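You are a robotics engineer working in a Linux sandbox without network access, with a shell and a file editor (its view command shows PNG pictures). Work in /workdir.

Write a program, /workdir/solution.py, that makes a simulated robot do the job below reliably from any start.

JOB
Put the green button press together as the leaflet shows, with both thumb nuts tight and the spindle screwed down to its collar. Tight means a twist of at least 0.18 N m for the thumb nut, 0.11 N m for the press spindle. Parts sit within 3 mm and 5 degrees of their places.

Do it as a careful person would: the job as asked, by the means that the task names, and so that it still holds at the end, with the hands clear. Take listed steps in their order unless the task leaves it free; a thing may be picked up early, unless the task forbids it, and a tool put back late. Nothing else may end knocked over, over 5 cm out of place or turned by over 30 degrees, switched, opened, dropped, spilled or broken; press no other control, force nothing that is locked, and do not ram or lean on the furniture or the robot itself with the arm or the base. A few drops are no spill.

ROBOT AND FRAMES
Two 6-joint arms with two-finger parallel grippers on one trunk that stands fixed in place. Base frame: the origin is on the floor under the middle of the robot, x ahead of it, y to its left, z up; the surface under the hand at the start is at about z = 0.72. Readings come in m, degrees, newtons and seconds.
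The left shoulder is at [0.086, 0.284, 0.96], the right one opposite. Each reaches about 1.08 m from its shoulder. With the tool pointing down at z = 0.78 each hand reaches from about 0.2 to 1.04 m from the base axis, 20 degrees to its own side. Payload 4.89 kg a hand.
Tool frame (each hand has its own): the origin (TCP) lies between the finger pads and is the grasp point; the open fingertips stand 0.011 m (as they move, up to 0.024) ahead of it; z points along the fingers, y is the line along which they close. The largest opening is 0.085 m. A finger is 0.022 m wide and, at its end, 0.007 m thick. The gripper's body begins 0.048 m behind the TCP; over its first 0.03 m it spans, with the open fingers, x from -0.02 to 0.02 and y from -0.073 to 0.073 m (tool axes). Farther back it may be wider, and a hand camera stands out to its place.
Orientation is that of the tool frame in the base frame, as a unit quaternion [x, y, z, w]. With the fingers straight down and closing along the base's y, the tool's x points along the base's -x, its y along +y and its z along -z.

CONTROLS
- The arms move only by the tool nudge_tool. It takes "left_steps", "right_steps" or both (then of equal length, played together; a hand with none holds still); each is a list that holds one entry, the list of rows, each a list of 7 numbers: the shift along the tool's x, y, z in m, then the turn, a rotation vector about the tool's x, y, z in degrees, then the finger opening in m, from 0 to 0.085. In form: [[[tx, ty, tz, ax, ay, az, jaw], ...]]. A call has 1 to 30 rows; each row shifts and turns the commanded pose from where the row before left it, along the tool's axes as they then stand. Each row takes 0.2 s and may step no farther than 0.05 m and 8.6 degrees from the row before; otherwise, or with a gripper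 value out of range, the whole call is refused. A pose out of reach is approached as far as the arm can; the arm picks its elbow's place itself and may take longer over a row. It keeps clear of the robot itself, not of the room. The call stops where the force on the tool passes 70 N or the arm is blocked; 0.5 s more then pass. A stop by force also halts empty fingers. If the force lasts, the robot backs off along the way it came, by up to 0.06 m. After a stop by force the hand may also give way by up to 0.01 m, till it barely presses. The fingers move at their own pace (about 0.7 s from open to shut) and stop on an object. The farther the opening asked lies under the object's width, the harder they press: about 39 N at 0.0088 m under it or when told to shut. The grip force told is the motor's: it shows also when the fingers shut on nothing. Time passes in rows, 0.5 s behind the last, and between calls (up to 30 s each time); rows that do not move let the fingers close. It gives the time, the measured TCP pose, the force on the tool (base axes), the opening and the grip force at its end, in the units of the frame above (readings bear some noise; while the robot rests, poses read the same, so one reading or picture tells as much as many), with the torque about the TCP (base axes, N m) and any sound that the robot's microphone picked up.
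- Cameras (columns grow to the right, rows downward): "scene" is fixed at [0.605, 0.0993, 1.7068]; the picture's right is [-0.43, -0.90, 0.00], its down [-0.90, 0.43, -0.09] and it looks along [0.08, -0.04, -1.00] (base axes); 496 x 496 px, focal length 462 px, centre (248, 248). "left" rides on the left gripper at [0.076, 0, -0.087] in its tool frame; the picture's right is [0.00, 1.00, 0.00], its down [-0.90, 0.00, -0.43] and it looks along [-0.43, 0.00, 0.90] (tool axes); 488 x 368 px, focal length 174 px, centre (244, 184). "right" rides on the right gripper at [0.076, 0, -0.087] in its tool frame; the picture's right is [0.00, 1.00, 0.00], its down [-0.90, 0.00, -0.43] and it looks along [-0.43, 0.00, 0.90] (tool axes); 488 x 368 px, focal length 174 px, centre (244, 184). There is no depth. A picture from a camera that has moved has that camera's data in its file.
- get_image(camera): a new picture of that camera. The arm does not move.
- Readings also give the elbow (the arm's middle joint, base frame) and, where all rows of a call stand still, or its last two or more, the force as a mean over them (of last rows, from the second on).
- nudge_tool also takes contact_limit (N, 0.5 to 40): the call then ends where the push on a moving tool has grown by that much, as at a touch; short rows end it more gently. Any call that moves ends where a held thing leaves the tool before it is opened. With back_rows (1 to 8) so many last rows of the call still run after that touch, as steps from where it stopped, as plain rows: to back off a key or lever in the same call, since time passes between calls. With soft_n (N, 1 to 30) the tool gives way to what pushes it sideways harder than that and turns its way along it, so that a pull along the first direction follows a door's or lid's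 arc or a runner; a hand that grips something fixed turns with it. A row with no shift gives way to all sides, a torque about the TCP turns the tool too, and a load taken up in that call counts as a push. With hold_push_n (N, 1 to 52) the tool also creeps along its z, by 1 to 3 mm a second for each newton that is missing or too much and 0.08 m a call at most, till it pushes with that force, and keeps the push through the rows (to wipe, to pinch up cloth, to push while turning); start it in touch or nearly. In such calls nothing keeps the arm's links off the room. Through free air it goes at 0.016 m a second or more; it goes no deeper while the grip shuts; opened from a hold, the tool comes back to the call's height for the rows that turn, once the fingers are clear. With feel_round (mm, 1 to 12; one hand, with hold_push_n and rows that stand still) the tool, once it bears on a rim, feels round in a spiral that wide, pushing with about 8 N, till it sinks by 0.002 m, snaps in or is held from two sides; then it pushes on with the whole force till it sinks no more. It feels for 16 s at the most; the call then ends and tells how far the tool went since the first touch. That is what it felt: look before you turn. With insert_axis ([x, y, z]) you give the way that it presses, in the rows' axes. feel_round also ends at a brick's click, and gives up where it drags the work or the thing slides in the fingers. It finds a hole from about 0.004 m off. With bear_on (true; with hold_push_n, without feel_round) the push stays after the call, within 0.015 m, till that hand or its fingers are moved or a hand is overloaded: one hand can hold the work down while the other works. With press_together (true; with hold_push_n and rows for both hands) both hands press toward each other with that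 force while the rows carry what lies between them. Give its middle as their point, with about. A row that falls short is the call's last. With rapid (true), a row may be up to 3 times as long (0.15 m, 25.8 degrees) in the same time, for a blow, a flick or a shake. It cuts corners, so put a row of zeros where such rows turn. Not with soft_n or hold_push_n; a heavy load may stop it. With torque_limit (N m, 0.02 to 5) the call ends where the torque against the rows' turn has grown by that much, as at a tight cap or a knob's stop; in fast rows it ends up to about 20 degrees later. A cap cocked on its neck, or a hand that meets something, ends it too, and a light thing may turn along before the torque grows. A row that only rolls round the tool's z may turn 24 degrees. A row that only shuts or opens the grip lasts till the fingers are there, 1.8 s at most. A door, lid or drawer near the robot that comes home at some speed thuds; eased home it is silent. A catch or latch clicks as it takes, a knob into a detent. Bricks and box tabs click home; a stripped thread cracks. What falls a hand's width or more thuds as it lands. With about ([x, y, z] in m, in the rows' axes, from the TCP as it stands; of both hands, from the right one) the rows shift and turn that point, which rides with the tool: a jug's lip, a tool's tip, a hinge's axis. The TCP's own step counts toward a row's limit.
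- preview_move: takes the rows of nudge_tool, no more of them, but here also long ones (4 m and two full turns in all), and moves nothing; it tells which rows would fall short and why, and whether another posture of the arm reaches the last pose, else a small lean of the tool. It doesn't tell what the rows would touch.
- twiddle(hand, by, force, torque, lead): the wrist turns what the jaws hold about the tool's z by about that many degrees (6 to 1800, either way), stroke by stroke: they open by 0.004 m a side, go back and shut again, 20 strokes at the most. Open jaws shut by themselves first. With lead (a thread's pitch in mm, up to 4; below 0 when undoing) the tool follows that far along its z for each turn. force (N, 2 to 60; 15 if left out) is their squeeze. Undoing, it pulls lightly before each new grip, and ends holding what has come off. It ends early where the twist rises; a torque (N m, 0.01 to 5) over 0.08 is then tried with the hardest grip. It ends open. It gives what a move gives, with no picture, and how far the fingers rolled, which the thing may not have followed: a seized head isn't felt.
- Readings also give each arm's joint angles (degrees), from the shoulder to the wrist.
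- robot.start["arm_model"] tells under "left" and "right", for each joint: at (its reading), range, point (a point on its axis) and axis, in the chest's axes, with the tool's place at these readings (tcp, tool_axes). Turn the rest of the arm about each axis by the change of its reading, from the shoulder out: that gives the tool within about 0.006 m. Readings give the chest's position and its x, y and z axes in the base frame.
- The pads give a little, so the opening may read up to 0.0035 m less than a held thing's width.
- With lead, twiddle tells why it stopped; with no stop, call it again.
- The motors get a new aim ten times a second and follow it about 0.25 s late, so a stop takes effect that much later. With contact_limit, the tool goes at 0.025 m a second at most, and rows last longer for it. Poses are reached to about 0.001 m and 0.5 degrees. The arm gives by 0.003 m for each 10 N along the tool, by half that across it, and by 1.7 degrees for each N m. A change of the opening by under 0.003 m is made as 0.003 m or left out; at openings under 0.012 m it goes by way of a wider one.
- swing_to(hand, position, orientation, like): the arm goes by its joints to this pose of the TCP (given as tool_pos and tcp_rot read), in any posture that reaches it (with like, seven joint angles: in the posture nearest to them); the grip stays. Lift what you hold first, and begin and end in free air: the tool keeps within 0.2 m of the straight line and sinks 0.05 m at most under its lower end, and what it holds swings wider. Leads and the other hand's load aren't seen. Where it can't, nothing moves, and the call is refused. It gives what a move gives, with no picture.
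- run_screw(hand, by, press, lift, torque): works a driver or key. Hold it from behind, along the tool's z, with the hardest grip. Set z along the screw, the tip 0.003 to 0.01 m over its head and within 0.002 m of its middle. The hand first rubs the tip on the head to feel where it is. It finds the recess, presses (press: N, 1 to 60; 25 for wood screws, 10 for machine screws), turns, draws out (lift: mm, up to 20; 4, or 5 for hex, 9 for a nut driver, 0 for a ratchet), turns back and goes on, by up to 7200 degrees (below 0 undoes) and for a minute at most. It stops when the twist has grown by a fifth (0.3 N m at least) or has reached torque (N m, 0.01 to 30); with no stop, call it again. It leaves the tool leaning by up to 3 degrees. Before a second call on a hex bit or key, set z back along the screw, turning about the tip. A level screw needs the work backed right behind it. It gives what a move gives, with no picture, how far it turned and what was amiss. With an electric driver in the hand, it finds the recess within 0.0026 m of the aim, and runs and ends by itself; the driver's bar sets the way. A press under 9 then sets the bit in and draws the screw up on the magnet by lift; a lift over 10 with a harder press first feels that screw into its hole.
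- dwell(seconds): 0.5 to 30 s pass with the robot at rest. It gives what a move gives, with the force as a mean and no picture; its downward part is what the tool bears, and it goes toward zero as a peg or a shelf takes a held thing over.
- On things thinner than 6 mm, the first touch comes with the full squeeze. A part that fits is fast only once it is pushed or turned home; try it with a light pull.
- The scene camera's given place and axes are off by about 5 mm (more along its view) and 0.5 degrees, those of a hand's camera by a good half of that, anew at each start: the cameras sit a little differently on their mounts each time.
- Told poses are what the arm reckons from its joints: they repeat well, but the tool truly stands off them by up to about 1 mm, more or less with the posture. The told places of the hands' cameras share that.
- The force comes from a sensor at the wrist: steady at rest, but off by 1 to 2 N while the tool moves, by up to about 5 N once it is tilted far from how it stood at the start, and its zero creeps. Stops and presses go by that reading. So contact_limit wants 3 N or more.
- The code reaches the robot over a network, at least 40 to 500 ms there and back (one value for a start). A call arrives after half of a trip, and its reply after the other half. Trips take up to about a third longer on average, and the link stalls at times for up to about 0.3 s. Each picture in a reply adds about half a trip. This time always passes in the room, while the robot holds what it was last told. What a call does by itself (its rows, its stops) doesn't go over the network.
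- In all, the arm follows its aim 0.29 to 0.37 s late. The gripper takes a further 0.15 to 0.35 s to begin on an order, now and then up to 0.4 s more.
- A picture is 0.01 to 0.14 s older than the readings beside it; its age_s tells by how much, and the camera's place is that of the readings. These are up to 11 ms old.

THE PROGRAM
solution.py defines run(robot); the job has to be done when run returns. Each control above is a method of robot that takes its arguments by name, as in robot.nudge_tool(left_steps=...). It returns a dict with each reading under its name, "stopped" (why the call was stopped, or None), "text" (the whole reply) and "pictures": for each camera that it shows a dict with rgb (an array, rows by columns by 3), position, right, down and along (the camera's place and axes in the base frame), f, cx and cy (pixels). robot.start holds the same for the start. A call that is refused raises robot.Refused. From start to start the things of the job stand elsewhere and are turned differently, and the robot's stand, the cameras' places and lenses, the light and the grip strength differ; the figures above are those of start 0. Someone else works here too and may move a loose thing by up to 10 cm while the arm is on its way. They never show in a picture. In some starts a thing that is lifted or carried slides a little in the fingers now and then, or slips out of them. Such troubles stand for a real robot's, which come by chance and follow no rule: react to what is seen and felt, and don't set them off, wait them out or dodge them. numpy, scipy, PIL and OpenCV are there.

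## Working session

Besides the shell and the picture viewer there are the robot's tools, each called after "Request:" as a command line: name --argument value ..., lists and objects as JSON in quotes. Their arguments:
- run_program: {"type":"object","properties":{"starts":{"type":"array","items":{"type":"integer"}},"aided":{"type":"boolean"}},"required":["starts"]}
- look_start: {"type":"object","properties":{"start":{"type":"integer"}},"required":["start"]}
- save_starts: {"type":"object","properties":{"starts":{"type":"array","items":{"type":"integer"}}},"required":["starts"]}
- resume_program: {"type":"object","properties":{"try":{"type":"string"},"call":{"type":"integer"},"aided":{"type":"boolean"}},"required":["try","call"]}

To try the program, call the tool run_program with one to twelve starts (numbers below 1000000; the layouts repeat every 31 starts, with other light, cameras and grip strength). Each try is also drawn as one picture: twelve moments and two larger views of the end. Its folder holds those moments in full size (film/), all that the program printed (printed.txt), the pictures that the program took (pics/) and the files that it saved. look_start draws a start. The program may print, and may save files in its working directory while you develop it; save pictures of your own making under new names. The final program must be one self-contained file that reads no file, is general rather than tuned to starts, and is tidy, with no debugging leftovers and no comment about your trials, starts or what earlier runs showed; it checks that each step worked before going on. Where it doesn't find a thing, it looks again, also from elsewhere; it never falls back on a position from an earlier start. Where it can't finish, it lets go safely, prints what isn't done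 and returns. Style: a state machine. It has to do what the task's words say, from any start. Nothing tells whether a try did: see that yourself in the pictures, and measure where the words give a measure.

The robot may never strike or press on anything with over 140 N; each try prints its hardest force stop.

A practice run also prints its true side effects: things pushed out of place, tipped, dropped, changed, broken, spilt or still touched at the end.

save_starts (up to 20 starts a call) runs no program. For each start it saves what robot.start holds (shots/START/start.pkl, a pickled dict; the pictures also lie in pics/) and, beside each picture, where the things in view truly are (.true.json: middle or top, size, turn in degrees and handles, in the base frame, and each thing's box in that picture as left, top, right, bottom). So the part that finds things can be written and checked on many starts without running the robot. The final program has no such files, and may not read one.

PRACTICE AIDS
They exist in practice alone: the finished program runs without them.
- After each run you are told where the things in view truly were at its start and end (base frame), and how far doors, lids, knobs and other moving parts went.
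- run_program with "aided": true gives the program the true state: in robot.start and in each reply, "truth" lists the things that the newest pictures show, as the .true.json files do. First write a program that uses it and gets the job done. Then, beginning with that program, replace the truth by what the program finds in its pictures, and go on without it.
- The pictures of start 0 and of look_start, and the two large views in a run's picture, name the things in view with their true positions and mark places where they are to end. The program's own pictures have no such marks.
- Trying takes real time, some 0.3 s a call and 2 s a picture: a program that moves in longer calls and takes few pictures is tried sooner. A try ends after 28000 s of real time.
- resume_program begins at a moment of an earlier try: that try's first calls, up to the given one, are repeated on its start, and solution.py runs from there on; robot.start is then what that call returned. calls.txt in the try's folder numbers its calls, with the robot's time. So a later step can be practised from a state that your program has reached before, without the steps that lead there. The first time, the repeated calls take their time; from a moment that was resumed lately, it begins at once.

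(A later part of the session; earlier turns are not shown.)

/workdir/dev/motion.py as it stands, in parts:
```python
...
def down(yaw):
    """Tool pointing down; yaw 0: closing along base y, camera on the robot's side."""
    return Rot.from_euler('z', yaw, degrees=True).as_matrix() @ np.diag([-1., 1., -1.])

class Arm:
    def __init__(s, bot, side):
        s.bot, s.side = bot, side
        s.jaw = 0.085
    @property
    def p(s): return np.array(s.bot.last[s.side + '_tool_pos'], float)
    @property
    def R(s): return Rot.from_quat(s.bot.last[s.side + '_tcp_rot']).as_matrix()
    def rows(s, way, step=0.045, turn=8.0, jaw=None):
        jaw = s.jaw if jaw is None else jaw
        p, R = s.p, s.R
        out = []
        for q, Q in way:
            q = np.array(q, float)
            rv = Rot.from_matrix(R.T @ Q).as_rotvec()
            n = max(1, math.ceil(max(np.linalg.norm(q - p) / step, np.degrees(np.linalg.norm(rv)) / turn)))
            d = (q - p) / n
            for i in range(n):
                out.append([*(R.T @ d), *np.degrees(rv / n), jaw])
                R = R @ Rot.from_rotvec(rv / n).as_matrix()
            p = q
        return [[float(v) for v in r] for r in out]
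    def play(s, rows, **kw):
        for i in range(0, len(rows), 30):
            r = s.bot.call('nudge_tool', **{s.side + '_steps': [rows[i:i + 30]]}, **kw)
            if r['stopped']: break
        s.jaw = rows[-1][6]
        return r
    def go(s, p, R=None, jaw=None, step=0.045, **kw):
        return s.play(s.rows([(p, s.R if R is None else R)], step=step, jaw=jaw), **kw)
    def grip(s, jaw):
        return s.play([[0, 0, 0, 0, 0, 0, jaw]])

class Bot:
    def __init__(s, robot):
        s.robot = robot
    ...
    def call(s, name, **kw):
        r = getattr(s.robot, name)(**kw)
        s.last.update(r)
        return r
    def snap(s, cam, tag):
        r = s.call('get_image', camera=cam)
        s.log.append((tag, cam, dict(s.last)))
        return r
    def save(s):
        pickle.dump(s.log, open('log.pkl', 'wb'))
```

Request:
run_program --starts '[0,5,6,11]' --aided true

```text
start 0: the program ran to its end; ended at 38 s after 36 calls; force stops 0; side effects: none; picture: runs/007_start0/film.png
truly, at the start (base frame, m): lower die middle [0.739, -0.137, 0.737], turned 42.0 degrees; die ring middle [0.644, 0.135, 0.731], turned -59.0 degrees; die spring middle [0.683, 0.302, 0.746], turned 93.0 degrees; die spring middle [0.646, 0.219, 0.746], turned -175.0 degrees; ram plate middle [0.794, 0.283, 0.726], turned -91.0 degrees; upper die middle [0.616, 0.052, 0.737], turned -95.0 degrees; press bridge middle [0.917, 0.165, 0.73], turned 114.0 degrees; thumb nut middle [0.897, -0.154, 0.727], turned 64.0 degrees; thumb nut middle [0.615, -0.137, 0.727], turned 125.0 degrees; press spindle middle [0.707, 0.03, 0.736], turned -30.0 degrees; large flower button middle [0.705, -0.319, 0.724], turned 106.0 degrees; large flower button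 middle [0.789, -0.321, 0.724], turned -125.0 degrees; brooch back middle [0.69, -0.44, 0.735], turned -95.0 degrees; large flower button middle [0.876, -0.32, 0.724], turned 4.0 degrees; spindle block middle [0.875, -0.055, 0.74], turned -90.0 degrees; press base middle [0.785, 0.075, 0.788], turned -90.0 degrees
truly, at the end (base frame, m): lower die middle [0.739, -0.137, 0.737], turned 42.0 degrees; die ring middle [0.644, 0.135, 0.731], turned -59.0 degrees; die spring middle [0.683, 0.302, 0.746], turned 93.0 degrees; die spring middle [0.646, 0.219, 0.746], turned -175.0 degrees; ram plate middle [0.794, 0.283, 0.726], turned -91.0 degrees; upper die middle [0.616, 0.052, 0.737], turned -95.0 degrees; press bridge middle [0.917, 0.165, 0.73], turned 114.0 degrees; thumb nut middle [0.897, -0.154, 0.727], turned 64.0 degrees; thumb nut middle [0.615, -0.137, 0.727], turned 125.0 degrees; press spindle middle [0.707, 0.03, 0.736], turned -30.0 degrees; large flower button middle [0.705, -0.319, 0.724], turned 106.0 degrees; brooch back middle [0.69, -0.44, 0.735], turned -95.0 degrees; large flower button middle [0.789, -0.321, 0.724], turned -125.0 degrees; brooch back middle [0.69, -0.505, 0.735], turned 4.0 degrees; large flower button middle [0.876, -0.32, 0.724], turned 4.0 degrees; brooch jig middle [0.777, -0.505, 0.728], turned -90.0 degrees
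ld fall short': 'row 1 (row 1: joint 3 at its end (1 is at the shoulder); short by 0.079 m and 0.0 degrees; no clear posture reaches the last pose from here)', 'truth': [{'name': 'lower die', 'centre': [0.739, -0.137, 0.737], 'size': [0.034, 0.034, 0.034], 'yaw': 42.0, 'tilt': 0, 'foot_top_z': [0.72, 0.754]}, {'name': 'die ring', 'centre': [0.644, 0.135, 0.731], 'size': [0.038, 0.038, 0.022], 'yaw': -59.0, 'tilt': 0, 'foot_top_z': [0.72, 0.742]}, {'name': 'die spring', 'centre': [0.683, 0.302, 0.746], 'size': [0.024, 0.024, 0.052], 'yaw': 93.0, 'tilt': 0, 'foot_top_z': [0.72, 0.772]}, {'name': 'die spring', 'centre': [0.646, 0.219, 0.746], 'size': [0.024, 0.024, 0.052], 'yaw': -175.0, 'tilt': 0, 'foot_top_z': [0.72, 0.772]}, {'name': 'ram plate', 'centre': [0.794, 0.283, 0.726], 'size': [0.16, 0.036, 0.012], 'yaw': -91.0, 'tilt': 0, 'foot_top_z': [0.72, 0.732]}, {'name': 'upper die', 'centre': [0.616, 0.052, 0.737], 'size': [0.03, 0.03, 0.034], 'yaw': -95.0, 'tilt': 0, 'foot_top_z': [0.72, 0.754]}, {'name': 'press bridge', 'centre': [0.917, 0.165, 0.73], 'size': [0.16, 0.036, 0.02], 'yaw': 114.0, 'tilt': 0, 'foot_top_z': [0.72, 0.74]}, {'name': 'thumb nut', 'centre': [0.897, -0.154, 0.727], 'size': [0.03, 0.03, 0.015], 'yaw': 64.0, 'tilt': 0, 'foot_top_z': [0.72, 0.735]}, {'name': 'thumb nut', 'centre': [0.615, -0.137, 0.727], 'size': [0.03, 0.03, 0.015], 'yaw': 125.0, 'tilt': 0, 'foot_top_z': [0.72, 0.735]}, {'name': 'press spindle', 'centre': [0.707, 0.03, 0.736], 'size': [0.047, 0.047, 0.076], 'yaw': -30.0, 'tilt': 72, 'foot_top_z': [0.693, 0.779]}, {'name': 'large flower button', 'centre': [0.705, -0.319, 0.724], 'size': [0.048, 0.05, 0.008], 'yaw': 106.0, 'tilt': 0, 'foot_top_z': [0.72, 0.728]}, {'name': 'brooch back', 'centre': [0.69, -0.44, 0.735], 'size': [0.024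, 0.024, 0.031], 'yaw': -95.0, 'tilt': 0, 'foot_top_z': [0.72, 0.751]}, {'name': 'large flower button', 'centre': [0.789, -0.321, 0.724], 'size': [0.048, 0.05, 0.008], 'yaw': -125.0, 'tilt': 0, 'foot_top_z': [0.72, 0.728]}, {'name': 'brooch back', 'centre': [0.69, -0.505, 0.735], 'size': [0.024, 0.024, 0.031], 'yaw': 4.0, 'tilt': 0, 'foot_top_z': [0.72, 0.751]}, {'name': 'large flower button', 'centre': [0.876, -0.32, 0.724], 'size': [0.048, 0.05, 0.008], 'yaw': 4.0, 'tilt': 0, 'foot_top_z': [0.72, 0.728]}, {'name': 'brooch jig', 'centre': [0.777, -0.505, 0.728], 'size': [0.22, 0.066, 0.016], 'yaw': -90.0, 'tilt': 0, 'foot_top_z': [0.72, 0.736]}], 'pictures': {}}
0.0853
0.0605
0.0405
0.0204

start 5: the program ran to its end; ended at 43 s after 36 calls; force stops 0; side effects: none; picture: runs/007_start5/film.png
truly, at the start (base frame, m): lower die middle [0.674, 0.034, 0.737], turned 36.0 degrees; die ring middle [0.86, -0.34, 0.731], turned 113.0 degrees; die spring middle [0.885, 0.175, 0.746], turned -10.0 degrees; die spring middle [0.67, -0.031, 0.746], turned -145.0 degrees; ram plate middle [0.624, 0.226, 0.726], turned 172.0 degrees; upper die middle [0.658, -0.224, 0.737], turned 55.0 degrees; press bridge middle [0.753, 0.129, 0.73], turned 6.0 degrees; thumb nut middle [0.737, -0.345, 0.727], turned -100.0 degrees; thumb nut middle [0.59, -0.215, 0.727], turned -91.0 degrees; press spindle middle [0.95, -0.283, 0.736], turned -63.0 degrees; spindle block middle [0.875, -0.155, 0.74], turned -90.0 degrees; large flower button middle [0.705, -0.419, 0.724], turned 106.0 degrees; press base middle [0.785, -0.025, 0.788], turned -90.0 degrees; large flower button middle [0.789, -0.421, 0.724], turned -125.0 degrees; large flower button middle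 [0.876, -0.42, 0.724], turned 4.0 degrees; brooch back middle [0.69, -0.54, 0.735], turned -95.0 degrees
truly, at the end (base frame, m): lower die middle [0.674, 0.034, 0.737], turned 36.0 degrees; die ring middle [0.86, -0.34, 0.731], turned 113.0 degrees; die spring middle [0.885, 0.175, 0.746], turned -10.0 degrees; die spring middle [0.67, -0.031, 0.746], turned -145.0 degrees; ram plate middle [0.624, 0.226, 0.726], turned 172.0 degrees; upper die middle [0.658, -0.224, 0.737], turned 55.0 degrees; press bridge middle [0.753, 0.129, 0.73], turned 6.0 degrees; thumb nut middle [0.737, -0.345, 0.727], turned -100.0 degrees; thumb nut middle [0.532, -0.251, 0.727], turned -89.0 degrees; press spindle middle [0.95, -0.283, 0.736], turned -63.0 degrees; large flower button middle [0.705, -0.419, 0.724], turned 106.0 degrees; large flower button middle [0.789, -0.421, 0.724], turned -125.0 degrees; press base middle [0.785, -0.025, 0.788], turned -90.0 degrees; brooch back middle [0.69, -0.54, 0.735], turned -95.0 degrees; spindle block middle [0.875, -0.155, 0.74], turned -90.0 degrees; large flower button middle [0.876, -0.42, 0.724], turned 4.0 degrees
uld fall short': 'row 1 (row 1: joint 3 at its end (1 is at the shoulder); short by 0.08 m and 0.0 degrees; no clear posture reaches the last pose from here)', 'truth': [{'name': 'lower die', 'centre': [0.674, 0.034, 0.737], 'size': [0.034, 0.034, 0.034], 'yaw': 36.0, 'tilt': 0, 'foot_top_z': [0.72, 0.754]}, {'name': 'die ring', 'centre': [0.86, -0.34, 0.731], 'size': [0.038, 0.038, 0.022], 'yaw': 113.0, 'tilt': 0, 'foot_top_z': [0.72, 0.742]}, {'name': 'die spring', 'centre': [0.885, 0.175, 0.746], 'size': [0.024, 0.024, 0.052], 'yaw': -10.0, 'tilt': 0, 'foot_top_z': [0.72, 0.772]}, {'name': 'die spring', 'centre':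 [0.67, -0.031, 0.746], 'size': [0.024, 0.024, 0.052], 'yaw': -145.0, 'tilt': 0, 'foot_top_z': [0.72, 0.772]}, {'name': 'ram plate', 'centre': [0.624, 0.226, 0.726], 'size': [0.16, 0.036, 0.012], 'yaw': 172.0, 'tilt': 0, 'foot_top_z': [0.72, 0.732]}, {'name': 'upper die', 'centre': [0.658, -0.224, 0.737], 'size': [0.03, 0.03, 0.034], 'yaw': 55.0, 'tilt': 0, 'foot_top_z': [0.72, 0.754]}, {'name': 'press bridge', 'centre': [0.753, 0.129, 0.73], 'size': [0.16, 0.036, 0.02], 'yaw': 6.0, 'tilt': 0, 'foot_top_z': [0.72, 0.74]}, {'name': 'thumb nut', 'centre': [0.737, -0.345, 0.727], 'size': [0.03, 0.03, 0.015], 'yaw': -100.0, 'tilt': 0, 'foot_top_z': [0.72, 0.735]}, {'name': 'thumb nut', 'centre': [0.532, -0.251, 0.727], 'size': [0.03, 0.03, 0.015], 'yaw': -89.0, 'tilt': 0, 'foot_top_z': [0.72, 0.735]}, {'name': 'press spindle', 'centre': [0.95, -0.283, 0.736], 'size': [0.047, 0.047, 0.076], 'yaw': -63.0, 'tilt': 72, 'foot_top_z': [0.698, 0.773]}, {'name': 'large flower button', 'centre': [0.705, -0.419, 0.724], 'size': [0.048, 0.05, 0.008], 'yaw': 106.0, 'tilt': 0, 'foot_top_z': [0.72, 0.728]}, {'name': 'large flower button', 'centre': [0.789, -0.421, 0.724], 'size': [0.048, 0.05, 0.008], 'yaw': -125.0, 'tilt': 0, 'foot_top_z': [0.72, 0.728]}, {'name': 'brooch back', 'centre': [0.69, -0.54, 0.735], 'size': [0.024, 0.024, 0.031], 'yaw': -95.0, 'tilt': 0, 'foot_top_z': [0.72, 0.751]}, {'name': 'press base', 'centre': [0.785, -0.025, 0.788], 'size': [0.176, 0.09, 0.136], 'yaw': -90.0, 'tilt': 0, 'foot_top_z': [0.72, 0.855]}, {'name': 'spindle block', 'centre': [0.875, -0.155, 0.74], 'size': [0.06, 0.06, 0.04], 'yaw': -90.0, 'tilt': 0, 'foot_top_z': [0.72, 0.76]}, {'name': 'large flower button', 'centre': [0.876, -0.42, 0.724], 'size': [0.048, 0.05, 0.008], 'yaw': 4.0, 'tilt': 0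, 'foot_top_z': [0.72, 0.728]}], 'pictures': {}}
0.0851
0.0604
0.0405
0.0203

start 6: the program ran to its end; ended at 38 s after 36 calls; force stops 0; side effects: none; picture: runs/007_start6/film.png
truly, at the start (base frame, m): lower die middle [0.684, -0.118, 0.737], turned 21.0 degrees; die ring middle [0.644, 0.05, 0.731], turned -63.0 degrees; die spring middle [0.627, 0.222, 0.746], turned 63.0 degrees; die spring middle [0.732, 0.272, 0.746], turned 85.0 degrees; ram plate middle [0.754, 0.148, 0.726], turned -164.0 degrees; upper die middle [0.946, -0.149, 0.737], turned -119.0 degrees; press bridge middle [0.905, 0.193, 0.73], turned -70.0 degrees; thumb nut middle [0.613, -0.073, 0.727], turned 126.0 degrees; thumb nut middle [0.801, -0.199, 0.727], turned -104.0 degrees; press spindle middle [0.901, 0.014, 0.736], turned 133.0 degrees; large flower button middle [0.705, -0.419, 0.724], turned 106.0 degrees; spindle block middle [0.875, -0.155, 0.74], turned -90.0 degrees; large flower button middle [0.789, -0.421, 0.724], turned -125.0 degrees; press base middle [0.785, -0.025, 0.788], turned -90.0 degrees; large flower button middle [0.876, -0.42, 0.724], turned 4.0 degrees; brooch back middle [0.69, -0.54, 0.735], turned -95.0 degrees
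truly, at the end (base frame, m): lower die middle [0.684, -0.118, 0.737], turned 21.0 degrees; die ring middle [0.644, 0.05, 0.731], turned -63.0 degrees; die spring middle [0.627, 0.222, 0.746], turned 63.0 degrees; die spring middle [0.732, 0.272, 0.746], turned 85.0 degrees; ram plate middle [0.754, 0.148, 0.726], turned -164.0 degrees; upper die middle [0.946, -0.149, 0.737], turned -119.0 degrees; press bridge middle [0.905, 0.193, 0.73], turned -70.0 degrees; thumb nut middle [0.613, -0.073, 0.727], turned 126.0 degrees; thumb nut middle [0.801, -0.199, 0.727], turned -104.0 degrees; press spindle middle [0.901, 0.014, 0.736], turned 133.0 degrees; large flower button middle [0.705, -0.419, 0.724], turned 106.0 degrees; large flower button middle [0.789, -0.421, 0.724], turned -125.0 degrees; press base middle [0.785, -0.025, 0.788], turned -90.0 degrees; brooch back middle [0.69, -0.54, 0.735], turned -95.0 degrees; spindle block middle [0.875, -0.155, 0.74], turned -90.0 degrees; large flower button middle [0.876, -0.42, 0.724], turned 4.0 degrees
would fall short': 'row 1 (row 1: joint 3 at its end (1 is at the shoulder); short by 0.079 m and 0.0 degrees; no clear posture reaches the last pose from here)', 'truth': [{'name': 'lower die', 'centre': [0.684, -0.118, 0.737], 'size': [0.034, 0.034, 0.034], 'yaw': 21.0, 'tilt': 0, 'foot_top_z': [0.72, 0.754]}, {'name': 'die ring', 'centre': [0.644, 0.05, 0.731], 'size': [0.038, 0.038, 0.022], 'yaw': -63.0, 'tilt': 0, 'foot_top_z': [0.72, 0.742]}, {'name': 'die spring', 'centre': [0.627, 0.222, 0.746], 'size': [0.024, 0.024, 0.052], 'yaw': 63.0, 'tilt': 0, 'foot_top_z': [0.72, 0.772]}, {'name': 'die spring', 'centre': [0.732, 0.272, 0.746], 'size': [0.024, 0.024, 0.052], 'yaw': 85.0, 'tilt': 0, 'foot_top_z': [0.72, 0.772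]}, {'name': 'ram plate', 'centre': [0.754, 0.148, 0.726], 'size': [0.16, 0.036, 0.012], 'yaw': -164.0, 'tilt': 0, 'foot_top_z': [0.72, 0.732]}, {'name': 'upper die', 'centre': [0.946, -0.149, 0.737], 'size': [0.03, 0.03, 0.034], 'yaw': -119.0, 'tilt': 0, 'foot_top_z': [0.72, 0.754]}, {'name': 'press bridge', 'centre': [0.905, 0.193, 0.73], 'size': [0.16, 0.036, 0.02], 'yaw': -70.0, 'tilt': 0, 'foot_top_z': [0.72, 0.74]}, {'name': 'thumb nut', 'centre': [0.613, -0.073, 0.727], 'size': [0.03, 0.03, 0.015], 'yaw': 126.0, 'tilt': 0, 'foot_top_z': [0.72, 0.735]}, {'name': 'thumb nut', 'centre': [0.801, -0.199, 0.727], 'size': [0.03, 0.03, 0.015], 'yaw': -104.0, 'tilt': 0, 'foot_top_z': [0.72, 0.735]}, {'name': 'press spindle', 'centre': [0.901, 0.014, 0.736], 'size': [0.047, 0.047, 0.076], 'yaw': 133.0, 'tilt': 72, 'foot_top_z': [0.698, 0.773]}, {'name': 'large flower button', 'centre': [0.705, -0.419, 0.724], 'size': [0.048, 0.05, 0.008], 'yaw': 106.0, 'tilt': 0, 'foot_top_z': [0.72, 0.728]}, {'name': 'large flower button', 'centre': [0.789, -0.421, 0.724], 'size': [0.048, 0.05, 0.008], 'yaw': -125.0, 'tilt': 0, 'foot_top_z': [0.72, 0.728]}, {'name': 'brooch back', 'centre': [0.69, -0.54, 0.735], 'size': [0.024, 0.024, 0.031], 'yaw': -95.0, 'tilt': 0, 'foot_top_z': [0.72, 0.751]}, {'name': 'press base', 'centre': [0.785, -0.025, 0.788], 'size': [0.176, 0.09, 0.136], 'yaw': -90.0, 'tilt': 0, 'foot_top_z': [0.72, 0.855]}, {'name': 'spindle block', 'centre': [0.875, -0.155, 0.74], 'size': [0.06, 0.06, 0.04], 'yaw': -90.0, 'tilt': 0, 'foot_top_z': [0.72, 0.76]}, {'name': 'large flower button', 'centre': [0.876, -0.42, 0.724], 'size': [0.048, 0.05, 0.008], 'yaw': 4.0, 'tilt': 0, 'foot_top_z': [0.72, 0.728]}], 'pictures': {}}
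0.0852
0.06
0.04
0.02

start 11: the program ran to its end; ended at 46 s after 36 calls; force stops 0; side effects: none; picture: runs/007_start11/film.png
truly, at the start (base frame, m): lower die middle [0.635, -0.042, 0.737], turned -74.0 degrees; die ring middle [0.71, 0.005, 0.731], turned -48.0 degrees; die spring middle [0.728, -0.071, 0.746], turned -90.0 degrees; die spring middle [0.634, 0.046, 0.746], turned -23.0 degrees; ram plate middle [0.8, 0.227, 0.726], turned -6.0 degrees; upper die middle [0.789, -0.341, 0.737], turned -105.0 degrees; press bridge middle [0.763, 0.147, 0.73], turned -176.0 degrees; thumb nut middle [0.804, -0.28, 0.727], turned 73.0 degrees; thumb nut middle [0.873, -0.254, 0.727], turned -146.0 degrees; press spindle middle [0.944, -0.023, 0.736], turned -117.0 degrees; large flower button middle [0.755, -0.419, 0.724], turned 106.0 degrees; large flower button middle [0.839, -0.421, 0.724], turned -125.0 degrees; spindle block middle [0.925, -0.155, 0.74], turned -90.0 degrees; large flower button middle [0.926, -0.42, 0.724], turned 4.0 degrees; brooch back middle [0.74, -0.54, 0.735], turned -95.0 degrees; press base middle [0.835, -0.025, 0.788], turned -90.0 degrees
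truly, at the end (base frame, m): lower die middle [0.635, -0.042, 0.737], turned -74.0 degrees; die ring middle [0.71, 0.005, 0.731], turned -48.0 degrees; die spring middle [0.728, -0.071, 0.746], turned -90.0 degrees; die spring middle [0.634, 0.046, 0.746], turned -23.0 degrees; ram plate middle [0.8, 0.227, 0.726], turned -6.0 degrees; upper die middle [0.789, -0.341, 0.737], turned -105.0 degrees; press bridge middle [0.763, 0.147, 0.73], turned -176.0 degrees; thumb nut middle [0.804, -0.28, 0.727], turned 73.0 degrees; thumb nut middle [0.873, -0.254, 0.727], turned -146.0 degrees; press spindle middle [0.944, -0.023, 0.736], turned -117.0 degrees; large flower button middle [0.755, -0.419, 0.724], turned 106.0 degrees; large flower button middle [0.839, -0.421, 0.724], turned -125.0 degrees; brooch back middle [0.74, -0.54, 0.735], turned -95.0 degrees; press base middle [0.835, -0.025, 0.788], turned -90.0 degrees; spindle block middle [0.925, -0.155, 0.74], turned -90.0 degrees; brooch back middle [0.74, -0.605, 0.735], turned 4.0 degrees
d would fall short': 'row 1 (row 1: joint 3 at its end (1 is at the shoulder); short by 0.08 m and 0.0 degrees; no clear posture reaches the last pose from here)', 'truth': [{'name': 'lower die', 'centre': [0.635, -0.042, 0.737], 'size': [0.034, 0.034, 0.034], 'yaw': -74.0, 'tilt': 0, 'foot_top_z': [0.72, 0.754]}, {'name': 'die ring', 'centre': [0.71, 0.005, 0.731], 'size': [0.038, 0.038, 0.022], 'yaw': -48.0, 'tilt': 0, 'foot_top_z': [0.72, 0.742]}, {'name': 'die spring', 'centre': [0.728, -0.071, 0.746], 'size': [0.024, 0.024, 0.052], 'yaw': -90.0, 'tilt': 0, 'foot_top_z': [0.72, 0.772]}, {'name': 'die spring', 'centre': [0.634, 0.046, 0.746], 'size': [0.024, 0.024, 0.052], 'yaw': -23.0, 'tilt': 0, 'foot_top_z': [0.72, 0.772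]}, {'name': 'ram plate', 'centre': [0.8, 0.227, 0.726], 'size': [0.16, 0.036, 0.012], 'yaw': -6.0, 'tilt': 0, 'foot_top_z': [0.72, 0.732]}, {'name': 'upper die', 'centre': [0.789, -0.341, 0.737], 'size': [0.03, 0.03, 0.034], 'yaw': -105.0, 'tilt': 0, 'foot_top_z': [0.72, 0.754]}, {'name': 'press bridge', 'centre': [0.763, 0.147, 0.73], 'size': [0.16, 0.036, 0.02], 'yaw': -176.0, 'tilt': 0, 'foot_top_z': [0.72, 0.74]}, {'name': 'thumb nut', 'centre': [0.804, -0.28, 0.727], 'size': [0.03, 0.03, 0.015], 'yaw': 73.0, 'tilt': 0, 'foot_top_z': [0.72, 0.735]}, {'name': 'thumb nut', 'centre': [0.873, -0.254, 0.727], 'size': [0.03, 0.03, 0.015], 'yaw': -146.0, 'tilt': 0, 'foot_top_z': [0.72, 0.735]}, {'name': 'press spindle', 'centre': [0.944, -0.023, 0.736], 'size': [0.047, 0.047, 0.076], 'yaw': -117.0, 'tilt': 72, 'foot_top_z': [0.702, 0.77]}, {'name': 'large flower button', 'centre': [0.755, -0.419, 0.724], 'size': [0.048, 0.05, 0.008], 'yaw': 106.0, 'tilt': 0, 'foot_top_z': [0.72, 0.728]}, {'name': 'large flower button', 'centre': [0.839, -0.421, 0.724], 'size': [0.048, 0.05, 0.008], 'yaw': -125.0, 'tilt': 0, 'foot_top_z': [0.72, 0.728]}, {'name': 'brooch back', 'centre': [0.74, -0.54, 0.735], 'size': [0.024, 0.024, 0.031], 'yaw': -95.0, 'tilt': 0, 'foot_top_z': [0.72, 0.751]}, {'name': 'press base', 'centre': [0.835, -0.025, 0.788], 'size': [0.176, 0.09, 0.136], 'yaw': -90.0, 'tilt': 0, 'foot_top_z': [0.72, 0.855]}, {'name': 'spindle block', 'centre': [0.925, -0.155, 0.74], 'size': [0.06, 0.06, 0.04], 'yaw': -90.0, 'tilt': 0, 'foot_top_z': [0.72, 0.76]}, {'name': 'brooch back', 'centre': [0.74, -0.605, 0.735], 'size': [0.024, 0.024, 0.031], 'yaw': 4.0, 'tilt': 0, 'foot_top_z': [0.72, 0.751]}], 'pictures': {}}
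0.0851
0.0605
0.0405
0.0205
```

```bash
cd /workdir; ls runs; cut -c1-400 runs/007_start0/printed.txt | grep -v '^left_\|^chest'; ls -l --time-style=full-iso runs/0{07,08,09,10}*/{solution.py,log.pkl,film.png}
```

```text
002_start1
004_start0
005_start0
006_start0
007_start0
007_start11
007_start5
007_start6
go [-0.3  0.1 -0.5] [0.11 0.11 0.  ] [-0.2, 0.1, -0.2] 1.8 None 1.0
dwell [-0.2  0.1 -0.4] [0.11 0.11 0.  ] [-0.1, 0.5, -0.1] 2.9 None 1.7
dwell [-0.2  0.1 -0.4] [0.11 0.11 0.  ] [0.0, 0.2, -0.1] 4.1 None 2.4
dwell [-0.2  0.1 -0.4] [0.11 0.11 0.  ] [-0.1, 0.2, 0.0] 5.2 None 3.1
corr [-0.2  0.1 -0.4] [0.11 0.11 0.  ] [-0.1, 0.1, -0.1] 6.2 None 3.9
corr [ 0.7 -0.5  0.9] [-0.23 -0.23  0.  ] [0.0, -0.3, -0.2] 7.2 None 4.5
corr [-0.2  0.2 -0.2] [0.11 0.11 0.  ] [-0.1, 0.2, -0.1] 8.2 None 5.1
zero [-0.1  0.1 -0.1] [0.11 0.11 0.  ] [-0.1, 0.3, -0.2] 9.2 None 5.8
zero [-0.1  0.1 -0.1] [0.11 0.11 0.  ] [-0.5, 0.2, -0.3] 10.2 None 6.3
zero [-0.1  0.1 -0.1] [0.11 0.11 0.  ] [-0.2, 0.4, -0.1] 11.2 None 6.8
small [-0.1  0.1 -0.1] [0.11 0.11 0.  ] [-0.3, 0.3, -0.3] 12.2 None 7.5
small [-1.   0.7  0. ] [0.11 0.11 0.  ] [-0.1, 0.3, -0.6] 13.2 None 8.2
small [-0.9  0.7  0. ] [0.11 0.11 0.  ] [0.0, 0.1, -0.6] 14.2 None 8.8
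small [-0.9  0.7  0. ] [0.11 0.11 0.  ] [-0.2, 0.2, -0.5] 15.2 None 9.3
smally [-0.9  0.7  0. ] [0.11 0.11 0.  ] [-0.1, 0.2, -0.5] 16.2 None 9.9
smally [-0.9  0.7  0. ] [0.11 0.11 0.  ] [-0.2, 0.2, -0.5] 17.2 None 10.6
smally [-1.4  1.9 -0.2] [ 0.    0.11 -0.57] [0.0, -0.1, 0.0] 18.2 None 11.4
go [-0.2 -0.5 -0.1] [ 0.11  0.23 -0.11] [0.0, -0.3, -0.3] 19.3 None 12.0
touch [ 0.5496 -0.2505  0.7438] [-0.23 -0.34  0.  ] [-0.2, -0.3, 0.9] 21.5 stopped in row 8 (right hand): the force on the tool changed by as much as was asked; the commanded pose now lies on the row's line, as far along as the tool got 13.1
time_s: 21.5
right_tool_pos: [0.5496, -0.2505, 0.7438]
right_tcp_rot: [0.0, 1.0, -0.002, 0.003]
right_contact_force: [-0.2, -0.3, 0.9]
right_moment: [0.04, -0.05, -0.01]
right_width: 0.0
right_gripper_force: 21.7
right_joint angles: [4.2, 29.7, 0.0, 121.5, 151.5, 90.2, 4.2]
right_elbow: [0.2699, -0.3978, 1.3289]
right joints allow a turn about the tool's z of: [170.0, -180.0]
stopped in row 8 (right hand): the force on the tool changed by as much as was asked; the commanded pose now lies on the row's line, as far along as the tool got
dwell [ 0.5496 -0.2505  0.7438] [-0.23 -0.34  0.  ] [-0.4, -0.2, 0.5] 22.6 None 14.2
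1mm [ 0.5502 -0.2508  0.7441] [-0.11 -0.23  0.  ] [-0.4, -0.2, 2.8] 23.7 None 14.9
1mm [ 0.5502 -0.2508  0.744 ] [-0.23 -0.23  0.  ] [-1.3, -0.5, 5.6] 24.7 None 15.5
1mm [ 0.5502 -0.2508  0.744 ] [-0.23 -0.23  0.  ] [-2.0, -0.5, 8.3] 25.8 None 16.3
0mm [ 0.5502 -0.2508  0.744 ] [-0.23 -0.23  0.  ] [-2.0, -0.3, 8.3] 26.8 None 17.1
0mm [ 0.5502 -0.2508  0.744 ] [-0.23 -0.23  0.  ] [-1.9, -0.5, 8.2] 27.8 None 17.8
-20mm [ 0.5503 -0.2508  0.7609] [-0.23 -0.34  0.  ] [-0.7, -0.1, 0.0] 28.8 None 18.7
{'stopped': None, 'text': 'right hand would fall short: row 1 (row 1: joint 3 at its end (1 is at the shoulder); short by 0.079 m and 0.0 degrees; no clear posture reaches the last pose from here)', 'right hand would fall short': 'row 1 (row 1: joint 3 at its end (1 is at the shoulder); short by 0.079 m and 0.0 degrees; no clear posture reaches the last pose from here)', 'truth': [{'name': 'lower 
0.0853
0.0605
0.0405
0.0204
-rw-r--r-- 1 agent agent  976872 1970-01-01 00:00:00.000000000 +0000 runs/007_start0/film.png
-rw-r--r-- 1 agent agent 2171236 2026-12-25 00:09:15.356950050 +0000 runs/007_start0/log.pkl
-rw-r--r-- 1 agent agent    3671 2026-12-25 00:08:47.892485117 +0000 runs/007_start0/solution.py
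-rw-r--r-- 1 agent agent 1002461 1970-01-01 00:00:00.000000000 +0000 runs/007_start11/film.png
-rw-r--r-- 1 agent agent 2171220 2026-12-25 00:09:22.034073552 +0000 runs/007_start11/log.pkl
-rw-r--r-- 1 agent agent    3671 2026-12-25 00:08:49.828425632 +0000 runs/007_start11/solution.py
-rw-r--r-- 1 agent agent 1022483 1970-01-01 00:00:00.000000000 +0000 runs/007_start5/film.png
-rw-r--r-- 1 agent agent 2171236 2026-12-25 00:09:22.921354019 +0000 runs/007_start5/log.pkl
-rw-r--r-- 1 agent agent    3671 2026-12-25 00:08:48.903161677 +0000 runs/007_start5/solution.py
-rw-r--r-- 1 agent agent  994245 1970-01-01 00:00:00.000000000 +0000 runs/007_start6/film.png
-rw-r--r-- 1 agent agent 2171220 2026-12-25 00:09:16.602639736 +0000 runs/007_start6/log.pkl
-rw-r--r-- 1 agent agent    3671 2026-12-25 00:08:47.720938797 +0000 runs/007_start6/solution.pyls: cannot access 'runs/008*/solution.py': No such file or directory
ls: cannot access 'runs/008*/log.pkl': No such file or directory
ls: cannot access 'runs/008*/film.png': No such file or directory
ls: cannot access 'runs/009*/solution.py': No such file or directory
ls: cannot access 'runs/009*/log.pkl': No such file or directory
ls: cannot access 'runs/009*/film.png': No such file or directory
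ls: cannot access 'runs/010*/solution.py': No such file or directory
ls: cannot access 'runs/010*/log.pkl': No such file or directory
ls: cannot access 'runs/010*/film.png': No such file or directory
```

```bash
cd /workdir
cat > dev/e5.py <<'E'
def run(robot):
    b = Bot(robot)
    a=b.R
    f=open('out.txt','w')
    tgt=np.array([0.785,-0.025,0.90])
    a.go(tgt, down(0), jaw=0.0)
    cmd=np.zeros(3)
    def show(tag):
        print(tag, np.round(cmd*1000,2), np.round((a.p-tgt-cmd)*1000,2), np.round(np.degrees(Rot.from_matrix(a.R@down(0).T).as_rotvec()),2), b.last['right_joint angles'], file=f)
    def rows(ds):
        nonlocal cmd
        for d in ds: cmd=cmd+d
        a.play([[-d[0],d[1],-d[2],0,0,0,0] for d in ds])
    show('go')
    for i in range(10):
        rows([[0.0002,0,0]]); show('x')
    for i in range(10):
        rows([[0,0.0002,0]]); show('y')
    for i in range(8):
        rows([[0.0002,0,0.005],[0,0,0],[0,0,-0.005]]); show('hopx')
    for i in range(8):
        rows([[0,0.0002,0.005],[0,0,0],[0,0,-0.005]]); show('hopy')
    for i in range(10):
        rows([[0,0,-0.002]]); show('z2')
    for i in range(6):
        rows([[0,0,0.001]]); show('z1')
    for i in range(6):
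        rows([[0,0,0.01]]); show('z10')
    for i in range(6):
        rows([[0,0,-0.001]]*5); show('z5x1')
    f.close()
E
cat dev/motion.py dev/e5.py > solution.py
```

```text
(no output)
```

Request:
run_program --starts '[0]' --aided true

```text
start 0: the program ran to its end; ended at 77 s after 65 calls; force stops 0; side effects: none; picture: runs/008_start0/film.png
truly, at the start (base frame, m): lower die middle [0.739, -0.137, 0.737], turned 42.0 degrees; die ring middle [0.644, 0.135, 0.731], turned -59.0 degrees; die spring middle [0.683, 0.302, 0.746], turned 93.0 degrees; die spring middle [0.646, 0.219, 0.746], turned -175.0 degrees; ram plate middle [0.794, 0.283, 0.726], turned -91.0 degrees; upper die middle [0.616, 0.052, 0.737], turned -95.0 degrees; press bridge middle [0.917, 0.165, 0.73], turned 114.0 degrees; thumb nut middle [0.897, -0.154, 0.727], turned 64.0 degrees; thumb nut middle [0.615, -0.137, 0.727], turned 125.0 degrees; press spindle middle [0.707, 0.03, 0.736], turned -30.0 degrees; large flower button middle [0.705, -0.319, 0.724], turned 106.0 degrees; large flower button middle [0.789, -0.321, 0.724], turned -125.0 degrees; brooch back middle [0.69, -0.44, 0.735], turned -95.0 degrees; large flower button middle [0.876, -0.32, 0.724], turned 4.0 degrees; spindle block middle [0.875, -0.055, 0.74], turned -90.0 degrees; press base middle [0.785, 0.075, 0.788], turned -90.0 degrees
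truly, at the end (base frame, m): lower die middle [0.739, -0.137, 0.737], turned 42.0 degrees; die ring middle [0.644, 0.135, 0.731], turned -59.0 degrees; die spring middle [0.683, 0.302, 0.746], turned 93.0 degrees; die spring middle [0.646, 0.219, 0.746], turned -175.0 degrees; ram plate middle [0.794, 0.283, 0.726], turned -91.0 degrees; upper die middle [0.616, 0.052, 0.737], turned -95.0 degrees; press bridge middle [0.917, 0.165, 0.73], turned 114.0 degrees; thumb nut middle [0.897, -0.154, 0.727], turned 64.0 degrees; thumb nut middle [0.615, -0.137, 0.727], turned 125.0 degrees; press spindle middle [0.707, 0.03, 0.736], turned -30.0 degrees; spindle block middle [0.875, -0.055, 0.74], turned -90.0 degrees; press base middle [0.785, 0.075, 0.788], turned -90.0 degrees; press leaflet middle [1.08, 0.086, 0.853], turned -90.0 degrees; large flower button middle [0.789, -0.321, 0.724], turned -125.0 degrees; large flower button middle [0.705, -0.319, 0.724], turned 106.0 degrees; large flower button middle [0.876, -0.32, 0.724], turned 4.0 degrees
```

```bash
cd /workdir; cut -d'[' -f1-4 runs/008_start0/out.txt
```

```text
go [0. 0. 0.] [-0.1  0.4 -0.4] [-0.23  0.23 -0.11] 
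x [0.2 0.  0. ] [-0.3  0.3 -0.4] [-0.11  0.23 -0.11] 
x [0.4 0.  0. ] [-0.5  0.3 -0.4] [-0.11  0.23 -0.11] 
x [0.6 0.  0. ] [-0.7  0.3 -0.4] [-0.11  0.23 -0.11] 
x [0.8 0.  0. ] [ 0.1 -0.1 -0.3] [-0.11  0.23 -0.11] 
x [1. 0. 0.] [-0.3  0.1 -0.1] [-0.11  0.23 -0.11] 
x [1.2 0.  0. ] [-0.5  0.1 -0.1] [-0.11  0.23 -0.11] 
x [1.4 0.  0. ] [-0.7  0.1 -0.1] [-0.11  0.23 -0.11] 
x [1.6 0.  0. ] [-0.   0.4 -0.3] [-0.11  0.23 -0.11] 
x [1.8 0.  0. ] [-0.2  0.4 -0.2] [-0.11  0.23 -0.11] 
x [2. 0. 0.] [-0.4  0.4 -0.2] [-0.11  0.23 -0.11] 
y [2.  0.2 0. ] [-0.4  0.2 -0.2] [-0.11  0.23 -0.11] 
y [2.  0.4 0. ] [-0.4  0.  -0.2] [-0.11  0.23 -0.11] 
y [2.  0.6 0. ] [ 0.1  0.7 -0.2] [-0.11  0.23 -0.11] 
y [2.  0.8 0. ] [ 0.2  0.5 -0.1] [-0.11  0.23 -0.11] 
y [2. 1. 0.] [ 0.2  0.3 -0.1] [-0.11  0.23 -0.11] 
y [2.  1.2 0. ] [ 0.2  0.1 -0.1] [-0.11  0.23 -0.11] 
y [2.  1.4 0. ] [ 0.2 -0.1 -0.1] [-0.11  0.23 -0.11] 
y [2.  1.6 0. ] [ 0.2 -0.3 -0.1] [-0.11  0.23 -0.11] 
y [2.  1.8 0. ] [-0.2  0.6 -0.4] [-0.11  0.23 -0.11] 
y [2. 2. 0.] [-0.1  0.2 -0.3] [-0.11  0.23 -0.11] 
hopx [2.2 2.  0. ] [-0.3  0.2 -0.4] [-0.11  0.23 -0.11] 
hopx [2.4 2.  0. ] [-0.  -0.4  0. ] [-0.11  0.23 -0.11] 
hopx [2.6 2.  0. ] [0.1 0.7 0. ] [-0.11  0.23 -0.11] 
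hopx [2.8 2.  0. ] [-0.2  0.7  0.1] [-0.11  0.23 -0.11] 
hopx [3. 2. 0.] [-0.4  0.6  0. ] [-0.11  0.23 -0.11] 
hopx [3.2 2.  0. ] [-0.6  0.6 -0.4] [-0.11  0.23 -0.11] 
hopx [3.4 2.  0. ] [0.2 0.8 0.1] [-0.11  0.23 -0.11] 
hopx [3.6 2.  0. ] [-0.1  0.6  0. ] [-0.11  0.23 -0.11] 
hopy [3.6 2.2 0. ] [-0.1  0.3  0. ] [-0.11  0.23 -0.11] 
hopy [3.6 2.4 0. ] [-0.1  0.1  0. ] [-0.11  0.23 -0.11] 
hopy [3.6 2.6 0. ] [ 0.2  0.7 -0.1] [-0.11  0.23 -0.11] 
hopy [3.6 2.8 0. ] [ 0.1  0.5 -0.1] [-0.11  0.23 -0.11] 
hopy [3.6 3.  0. ] [-0.   0.2 -0.2] [-0.11  0.23 -0.11] 
hopy [3.6 3.2 0. ] [-0.   0.  -0.1] [-0.11  0.23 -0.11] 
hopy [3.6 3.4 0. ] [ 0.5  0.7 -0.3] [-0.11  0.23 -0.11] 
hopy [3.6 3.6 0. ] [ 0.4  0.5 -0.5] [-0.11  0.23 -0.11] 
z2 [ 3.6  3.6 -2. ] [ 0.4  0.4 -0.1] [-0.11  0.23 -0.11] 
z2 [ 3.6  3.6 -4. ] [ 0.3  0.5 -0.2] [-0.11  0.23 -0.11] 
z2 [ 3.6  3.6 -6. ] [ 0.2  0.4 -0.2] [-0.11  0.23 -0.11] 
z2 [ 3.6  3.6 -8. ] [ 0.4  0.3 -0.3] [-0.11  0.23 -0.11] 
z2 [  3.6   3.6 -10. ] [ 0.1  0.5 -0.3] [-0.11  0.23 -0.11] 
z2 [  3.6   3.6 -12. ] [ 0.5  0.2 -0.1] [-0.11  0.23 -0.11] 
z2 [  3.6   3.6 -14. ] [ 0.2  0.5 -0.1] [-0.11  0.23 -0.11] 
z2 [  3.6   3.6 -16. ] [ 0.2  0.4 -0.1] [-0.11  0.23 -0.11] 
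z2 [  3.6   3.6 -18. ] [0.2 0.4 0.2] [-0.11  0.23 -0.11] 
z2 [  3.6   3.6 -20. ] [ 0.2  0.6 -0. ] [-0.11  0.23 -0.11] 
z1 [  3.6   3.6 -19. ] [0.2 0.4 0.2] [-0.11  0.23 -0.11] 
z1 [  3.6   3.6 -18. ] [0.3 0.4 0.1] [-0.11  0.23 -0.11] 
z1 [  3.6   3.6 -17. ] [ 0.2  0.5 -0.1] [-0.11  0.23 -0.11] 
z1 [  3.6   3.6 -16. ] [0.3 0.4 0.3] [-0.11  0.23 -0.11] 
z1 [  3.6   3.6 -15. ] [0.1 0.4 0.4] [-0.11  0.23 -0.11] 
z1 [  3.6   3.6 -14. ] [0.3 0.6 0.1] [-0.11  0.23 -0.11] 
z10 [ 3.6  3.6 -4. ] [0.3 0.4 0.2] [-0.11  0.11 -0.11] 
z10 [3.6 3.6 6. ] [ 0.1  0.5 -0.2] [-0.11  0.23 -0.11] 
z10 [ 3.6  3.6 16. ] [0.2 0.3 0.2] [-0.11  0.23 -0.11] 
z10 [ 3.6  3.6 26. ] [-0.   0.1  0.5] [-0.11  0.11 -0.11] 
z10 [ 3.6  3.6 36. ] [-0.1  0.3  0.2] [-0.11  0.23 -0.11] 
z10 [ 3.6  3.6 46. ] [-0.1  0.  -0.3] [-0.11  0.23 -0.11] 
z5x1 [ 3.6  3.6 41. ] [ 0.3  0.2 -0.1] [-0.11  0.23 -0.11] 
z5x1 [ 3.6  3.6 36. ] [ 0.2  0.4 -0.3] [-0.11  0.23 -0.11] 
z5x1 [ 3.6  3.6 31. ] [-0.1  0.2 -0.1] [-0.11  0.23 -0.11] 
z5x1 [ 3.6  3.6 26. ] [0.1 0.3 0. ] [-0.11  0.23 -0.11] 
z5x1 [ 3.6  3.6 21. ] [ 0.2  0.3 -0.1] [-0.11  0.23 -0.11] 
z5x1 [ 3.6  3.6 16. ] [0.1 0.1 0.2] [-0.11  0.23 -0.11] 
```

```bash
cd /workdir
python3 - <<'E'
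s=open('/workdir/dev/motion.py').read()
s=s.replace("""        s.jaw = 0.085
""","""        s.jaw = 0.085
        s.aim = (s.p, s.R)
""")
s=s.replace("        p, R = s.p, s.R\n        out","        p, R = s.aim\n        out")
s=s.replace("""        s.jaw = rows[-1][6]
        return r""","""        s.jaw = rows[-1][6]
        p, R = s.aim
        for w in rows:
            p = p + R @ w[:3]; R = R @ Rot.from_rotvec(w[3:6], degrees=True).as_matrix()
        if np.linalg.norm(p - s.p) > 0.0012 and np.linalg.norm(r[s.side + '_contact_force']) < 4 or r['stopped'] or 'hold_push_n' in kw:
            p = np.where(np.abs(p - s.p) > 0.0008, s.p, p)
        if Rot.from_matrix(R.T @ s.R).magnitude() > 0.015: R = s.R
        s.aim = (p, R)
        return r""")
s=s.replace("s.R if R is None else R","s.aim[1] if R is None else R")
s=s.replace("""    def snap(s, cam, tag):
""","""    def snap(s, cam, tag):
        s.call('dwell', seconds=0.5)
""")
open('/workdir/dev/motion.py','w').write(s)
E
cat > dev/e6.py <<'E'
def tipz(w): return 0.011 + 0.0572*math.sqrt(1-((w/2-0.005)/0.0572)**2) - 0.0432
def run(robot):
    b = Bot(robot)
    f=open('out.txt','w',buffering=1)
    def P(*a): print(*a, file=f)
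    def brief(r): return ' | '.join(l for l in r['text'].split('\n') if not l.startswith(('left_','right_','chest','time_s','left joints','right joints')))
    T = robot.start['truth']
    def find(name, near):
        c=[t for t in b.last['truth']+T if t['name']==name]
        return min(c,key=lambda t: np.linalg.norm(np.array(t['centre'][:2])-near))
    base=np.array([0.785,0.075]); ax=np.array([0,1.0])
    # name, near, width, tip above bottom, pick yaw, place yaw, target xy, expected contact z of bottom, deepest z
    plan=[('lower die',(0.739,-0.137),0.034,0.011,45,45,base,0.742,0.722),
          ('die ring',(0.644,0.135),0.038,0.005,-45,-45,base,0.768,0.748),
          ('die spring',(0.646,0.219),0.024,0.036,0,0,base+0.06*ax,0.86,0.81),
          ('die spring',(0.683,0.302),0.024,0.036,0,0,base-0.06*ax,0.86,0.81),
          ('ram plate',(0.794,0.283),0.036,0.002,-91,-90,base,0.86,0.81),
          ('upper die',(0.616,0.052),0.03,0.0235,-45,-45,base,0.808,0.79),
          ('press bridge',(0.917,0.165),0.036,0.003,-66,-90,base,0.86,0.815)]
    for name,near,w,tip,y0,y1,xy,zc,zd in plan:
        a=b.R if near[1]<0.06 else b.L
        t=find(name,near); c=t['centre']
        a.go([c[0],c[1],0.93],down(y0),jaw=w+0.02)
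        a.go([c[0],c[1],0.81],down(y0))
        b.snap(a.side,'hover '+name)
        c=find(name,near)['centre']
        h=tip+tipz(w)
        a.go([c[0],c[1],0.81]); a.go([c[0],c[1],0.72+h])
        r=a.grip(0.0); P(name,'grip',r[a.side+'_width'],a.p)
        h=a.p[2]-0.72
        b.snap(a.side,'held '+name)
        a.go([c[0],c[1],max(0.92,0.87+h)])
        a.go([*xy,max(0.92,0.87+h)],down(y1))
        a.go([*xy,zc+h+0.002])
        b.snap(a.side,'over '+name)
        for d in [(x,0) for x in (0,-2.4,-1.6,-0.8,0.8,1.6,2.4)]+[(0,y) for y in (-2.4,-1.6,-0.8,0.8,1.6,2.4)]:
            q=xy+np.array(d)/1000
            a.go([*q,zc+h])
            r=a.go([*q,zd+h],step=0.003,contact_limit=4)
            P('  ',d,np.round((a.p[:2]-xy)*1000,1),'bottom',round(a.p[2]-h,4),r[a.side+'_contact_force'],bool(r['stopped']))
            a.go([*q,zc+h])
        q=xy+[0.0018,0.0018]
        a.go([*q,zc+h]); a.go([*q,zd+h],step=0.003,contact_limit=4)
        for k in range(3):
            t0=b.last['time_s']
            r=a.play([[0,0,0,0,0,0,0]]*2,hold_push_n=8,feel_round=4)
            P('  feel',round(r['time_s']-t0,1),np.round((a.p[:2]-xy)*1000,1),'bottom',round(a.p[2]-h,4),r[a.side+'_contact_force'],brief(r))
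            if name not in ('die spring','ram plate') or a.p[2]-h<0.82: break
        r=a.go([*a.aim[0][:2],a.p[2]-0.1],step=0.003,contact_limit=6)
        P('  end',np.round((a.p[:2]-xy)*1000,1),'bottom',round(a.p[2]-h,4),r[a.side+'_contact_force'],r[a.side+'_moment'])
        r=a.grip(w+0.01); P(brief(r))
        a.go([*a.aim[0][:2],0.92])
        b.snap(a.side,'done '+name); P([t for t in b.last['truth'] if t['name']==name])
        a.go([0.65,0.35 if a is b.L else -0.25,0.95],down(0))
    b.save()
E
cat dev/motion.py dev/e6.py > solution.py
```

```text
(no output)
```

Request:
run_program --starts '[0]' --aided true

```text
start 0: the program ran to its end; ended at 671 s after 434 calls; force stops 0; side effects: none; picture: runs/009_start0/film.png
truly, at the start (base frame, m): lower die middle [0.739, -0.137, 0.737], turned 42.0 degrees; die ring middle [0.644, 0.135, 0.731], turned -59.0 degrees; die spring middle [0.683, 0.302, 0.746], turned 93.0 degrees; die spring middle [0.646, 0.219, 0.746], turned -175.0 degrees; ram plate middle [0.794, 0.283, 0.726], turned -91.0 degrees; upper die middle [0.616, 0.052, 0.737], turned -95.0 degrees; press bridge middle [0.917, 0.165, 0.73], turned 114.0 degrees; thumb nut middle [0.897, -0.154, 0.727], turned 64.0 degrees; thumb nut middle [0.615, -0.137, 0.727], turned 125.0 degrees; press spindle middle [0.707, 0.03, 0.736], turned -30.0 degrees; large flower button middle [0.705, -0.319, 0.724], turned 106.0 degrees; large flower button middle [0.789, -0.321, 0.724], turned -125.0 degrees; brooch back middle [0.69, -0.44, 0.735], turned -95.0 degrees; large flower button middle [0.876, -0.32, 0.724], turned 4.0 degrees; spindle block middle [0.875, -0.055, 0.74], turned -90.0 degrees; press base middle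 [0.785, 0.075, 0.788], turned -90.0 degrees
truly, at the end (base frame, m): lower die middle [0.785, 0.075, 0.749], turned 44.0 degrees; die ring middle [0.786, 0.075, 0.767], turned -60.0 degrees; die spring middle [0.785, 0.015, 0.768], turned 94.0 degrees; die spring middle [0.785, 0.134, 0.768], turned -174.0 degrees; ram plate middle [0.785, 0.075, 0.8], turned -90.0 degrees; upper die middle [0.784, 0.075, 0.799], turned -94.0 degrees; press bridge middle [0.786, 0.076, 0.842], turned 90.0 degrees; thumb nut middle [0.897, -0.154, 0.727], turned 64.0 degrees; thumb nut middle [0.615, -0.137, 0.727], turned 125.0 degrees; press spindle middle [0.707, 0.03, 0.736], turned -30.0 degrees; large flower button middle [0.705, -0.319, 0.724], turned 106.0 degrees; large flower button middle [0.789, -0.321, 0.724], turned -125.0 degrees; brooch back middle [0.69, -0.44, 0.735], turned -95.0 degrees; large flower button middle [0.876, -0.32, 0.724], turned 4.0 degrees; brooch back middle [0.69, -0.505, 0.735], turned 4.0 degrees; brooch jig middle [0.777, -0.505, 0.728], turned -90.0 degrees
```

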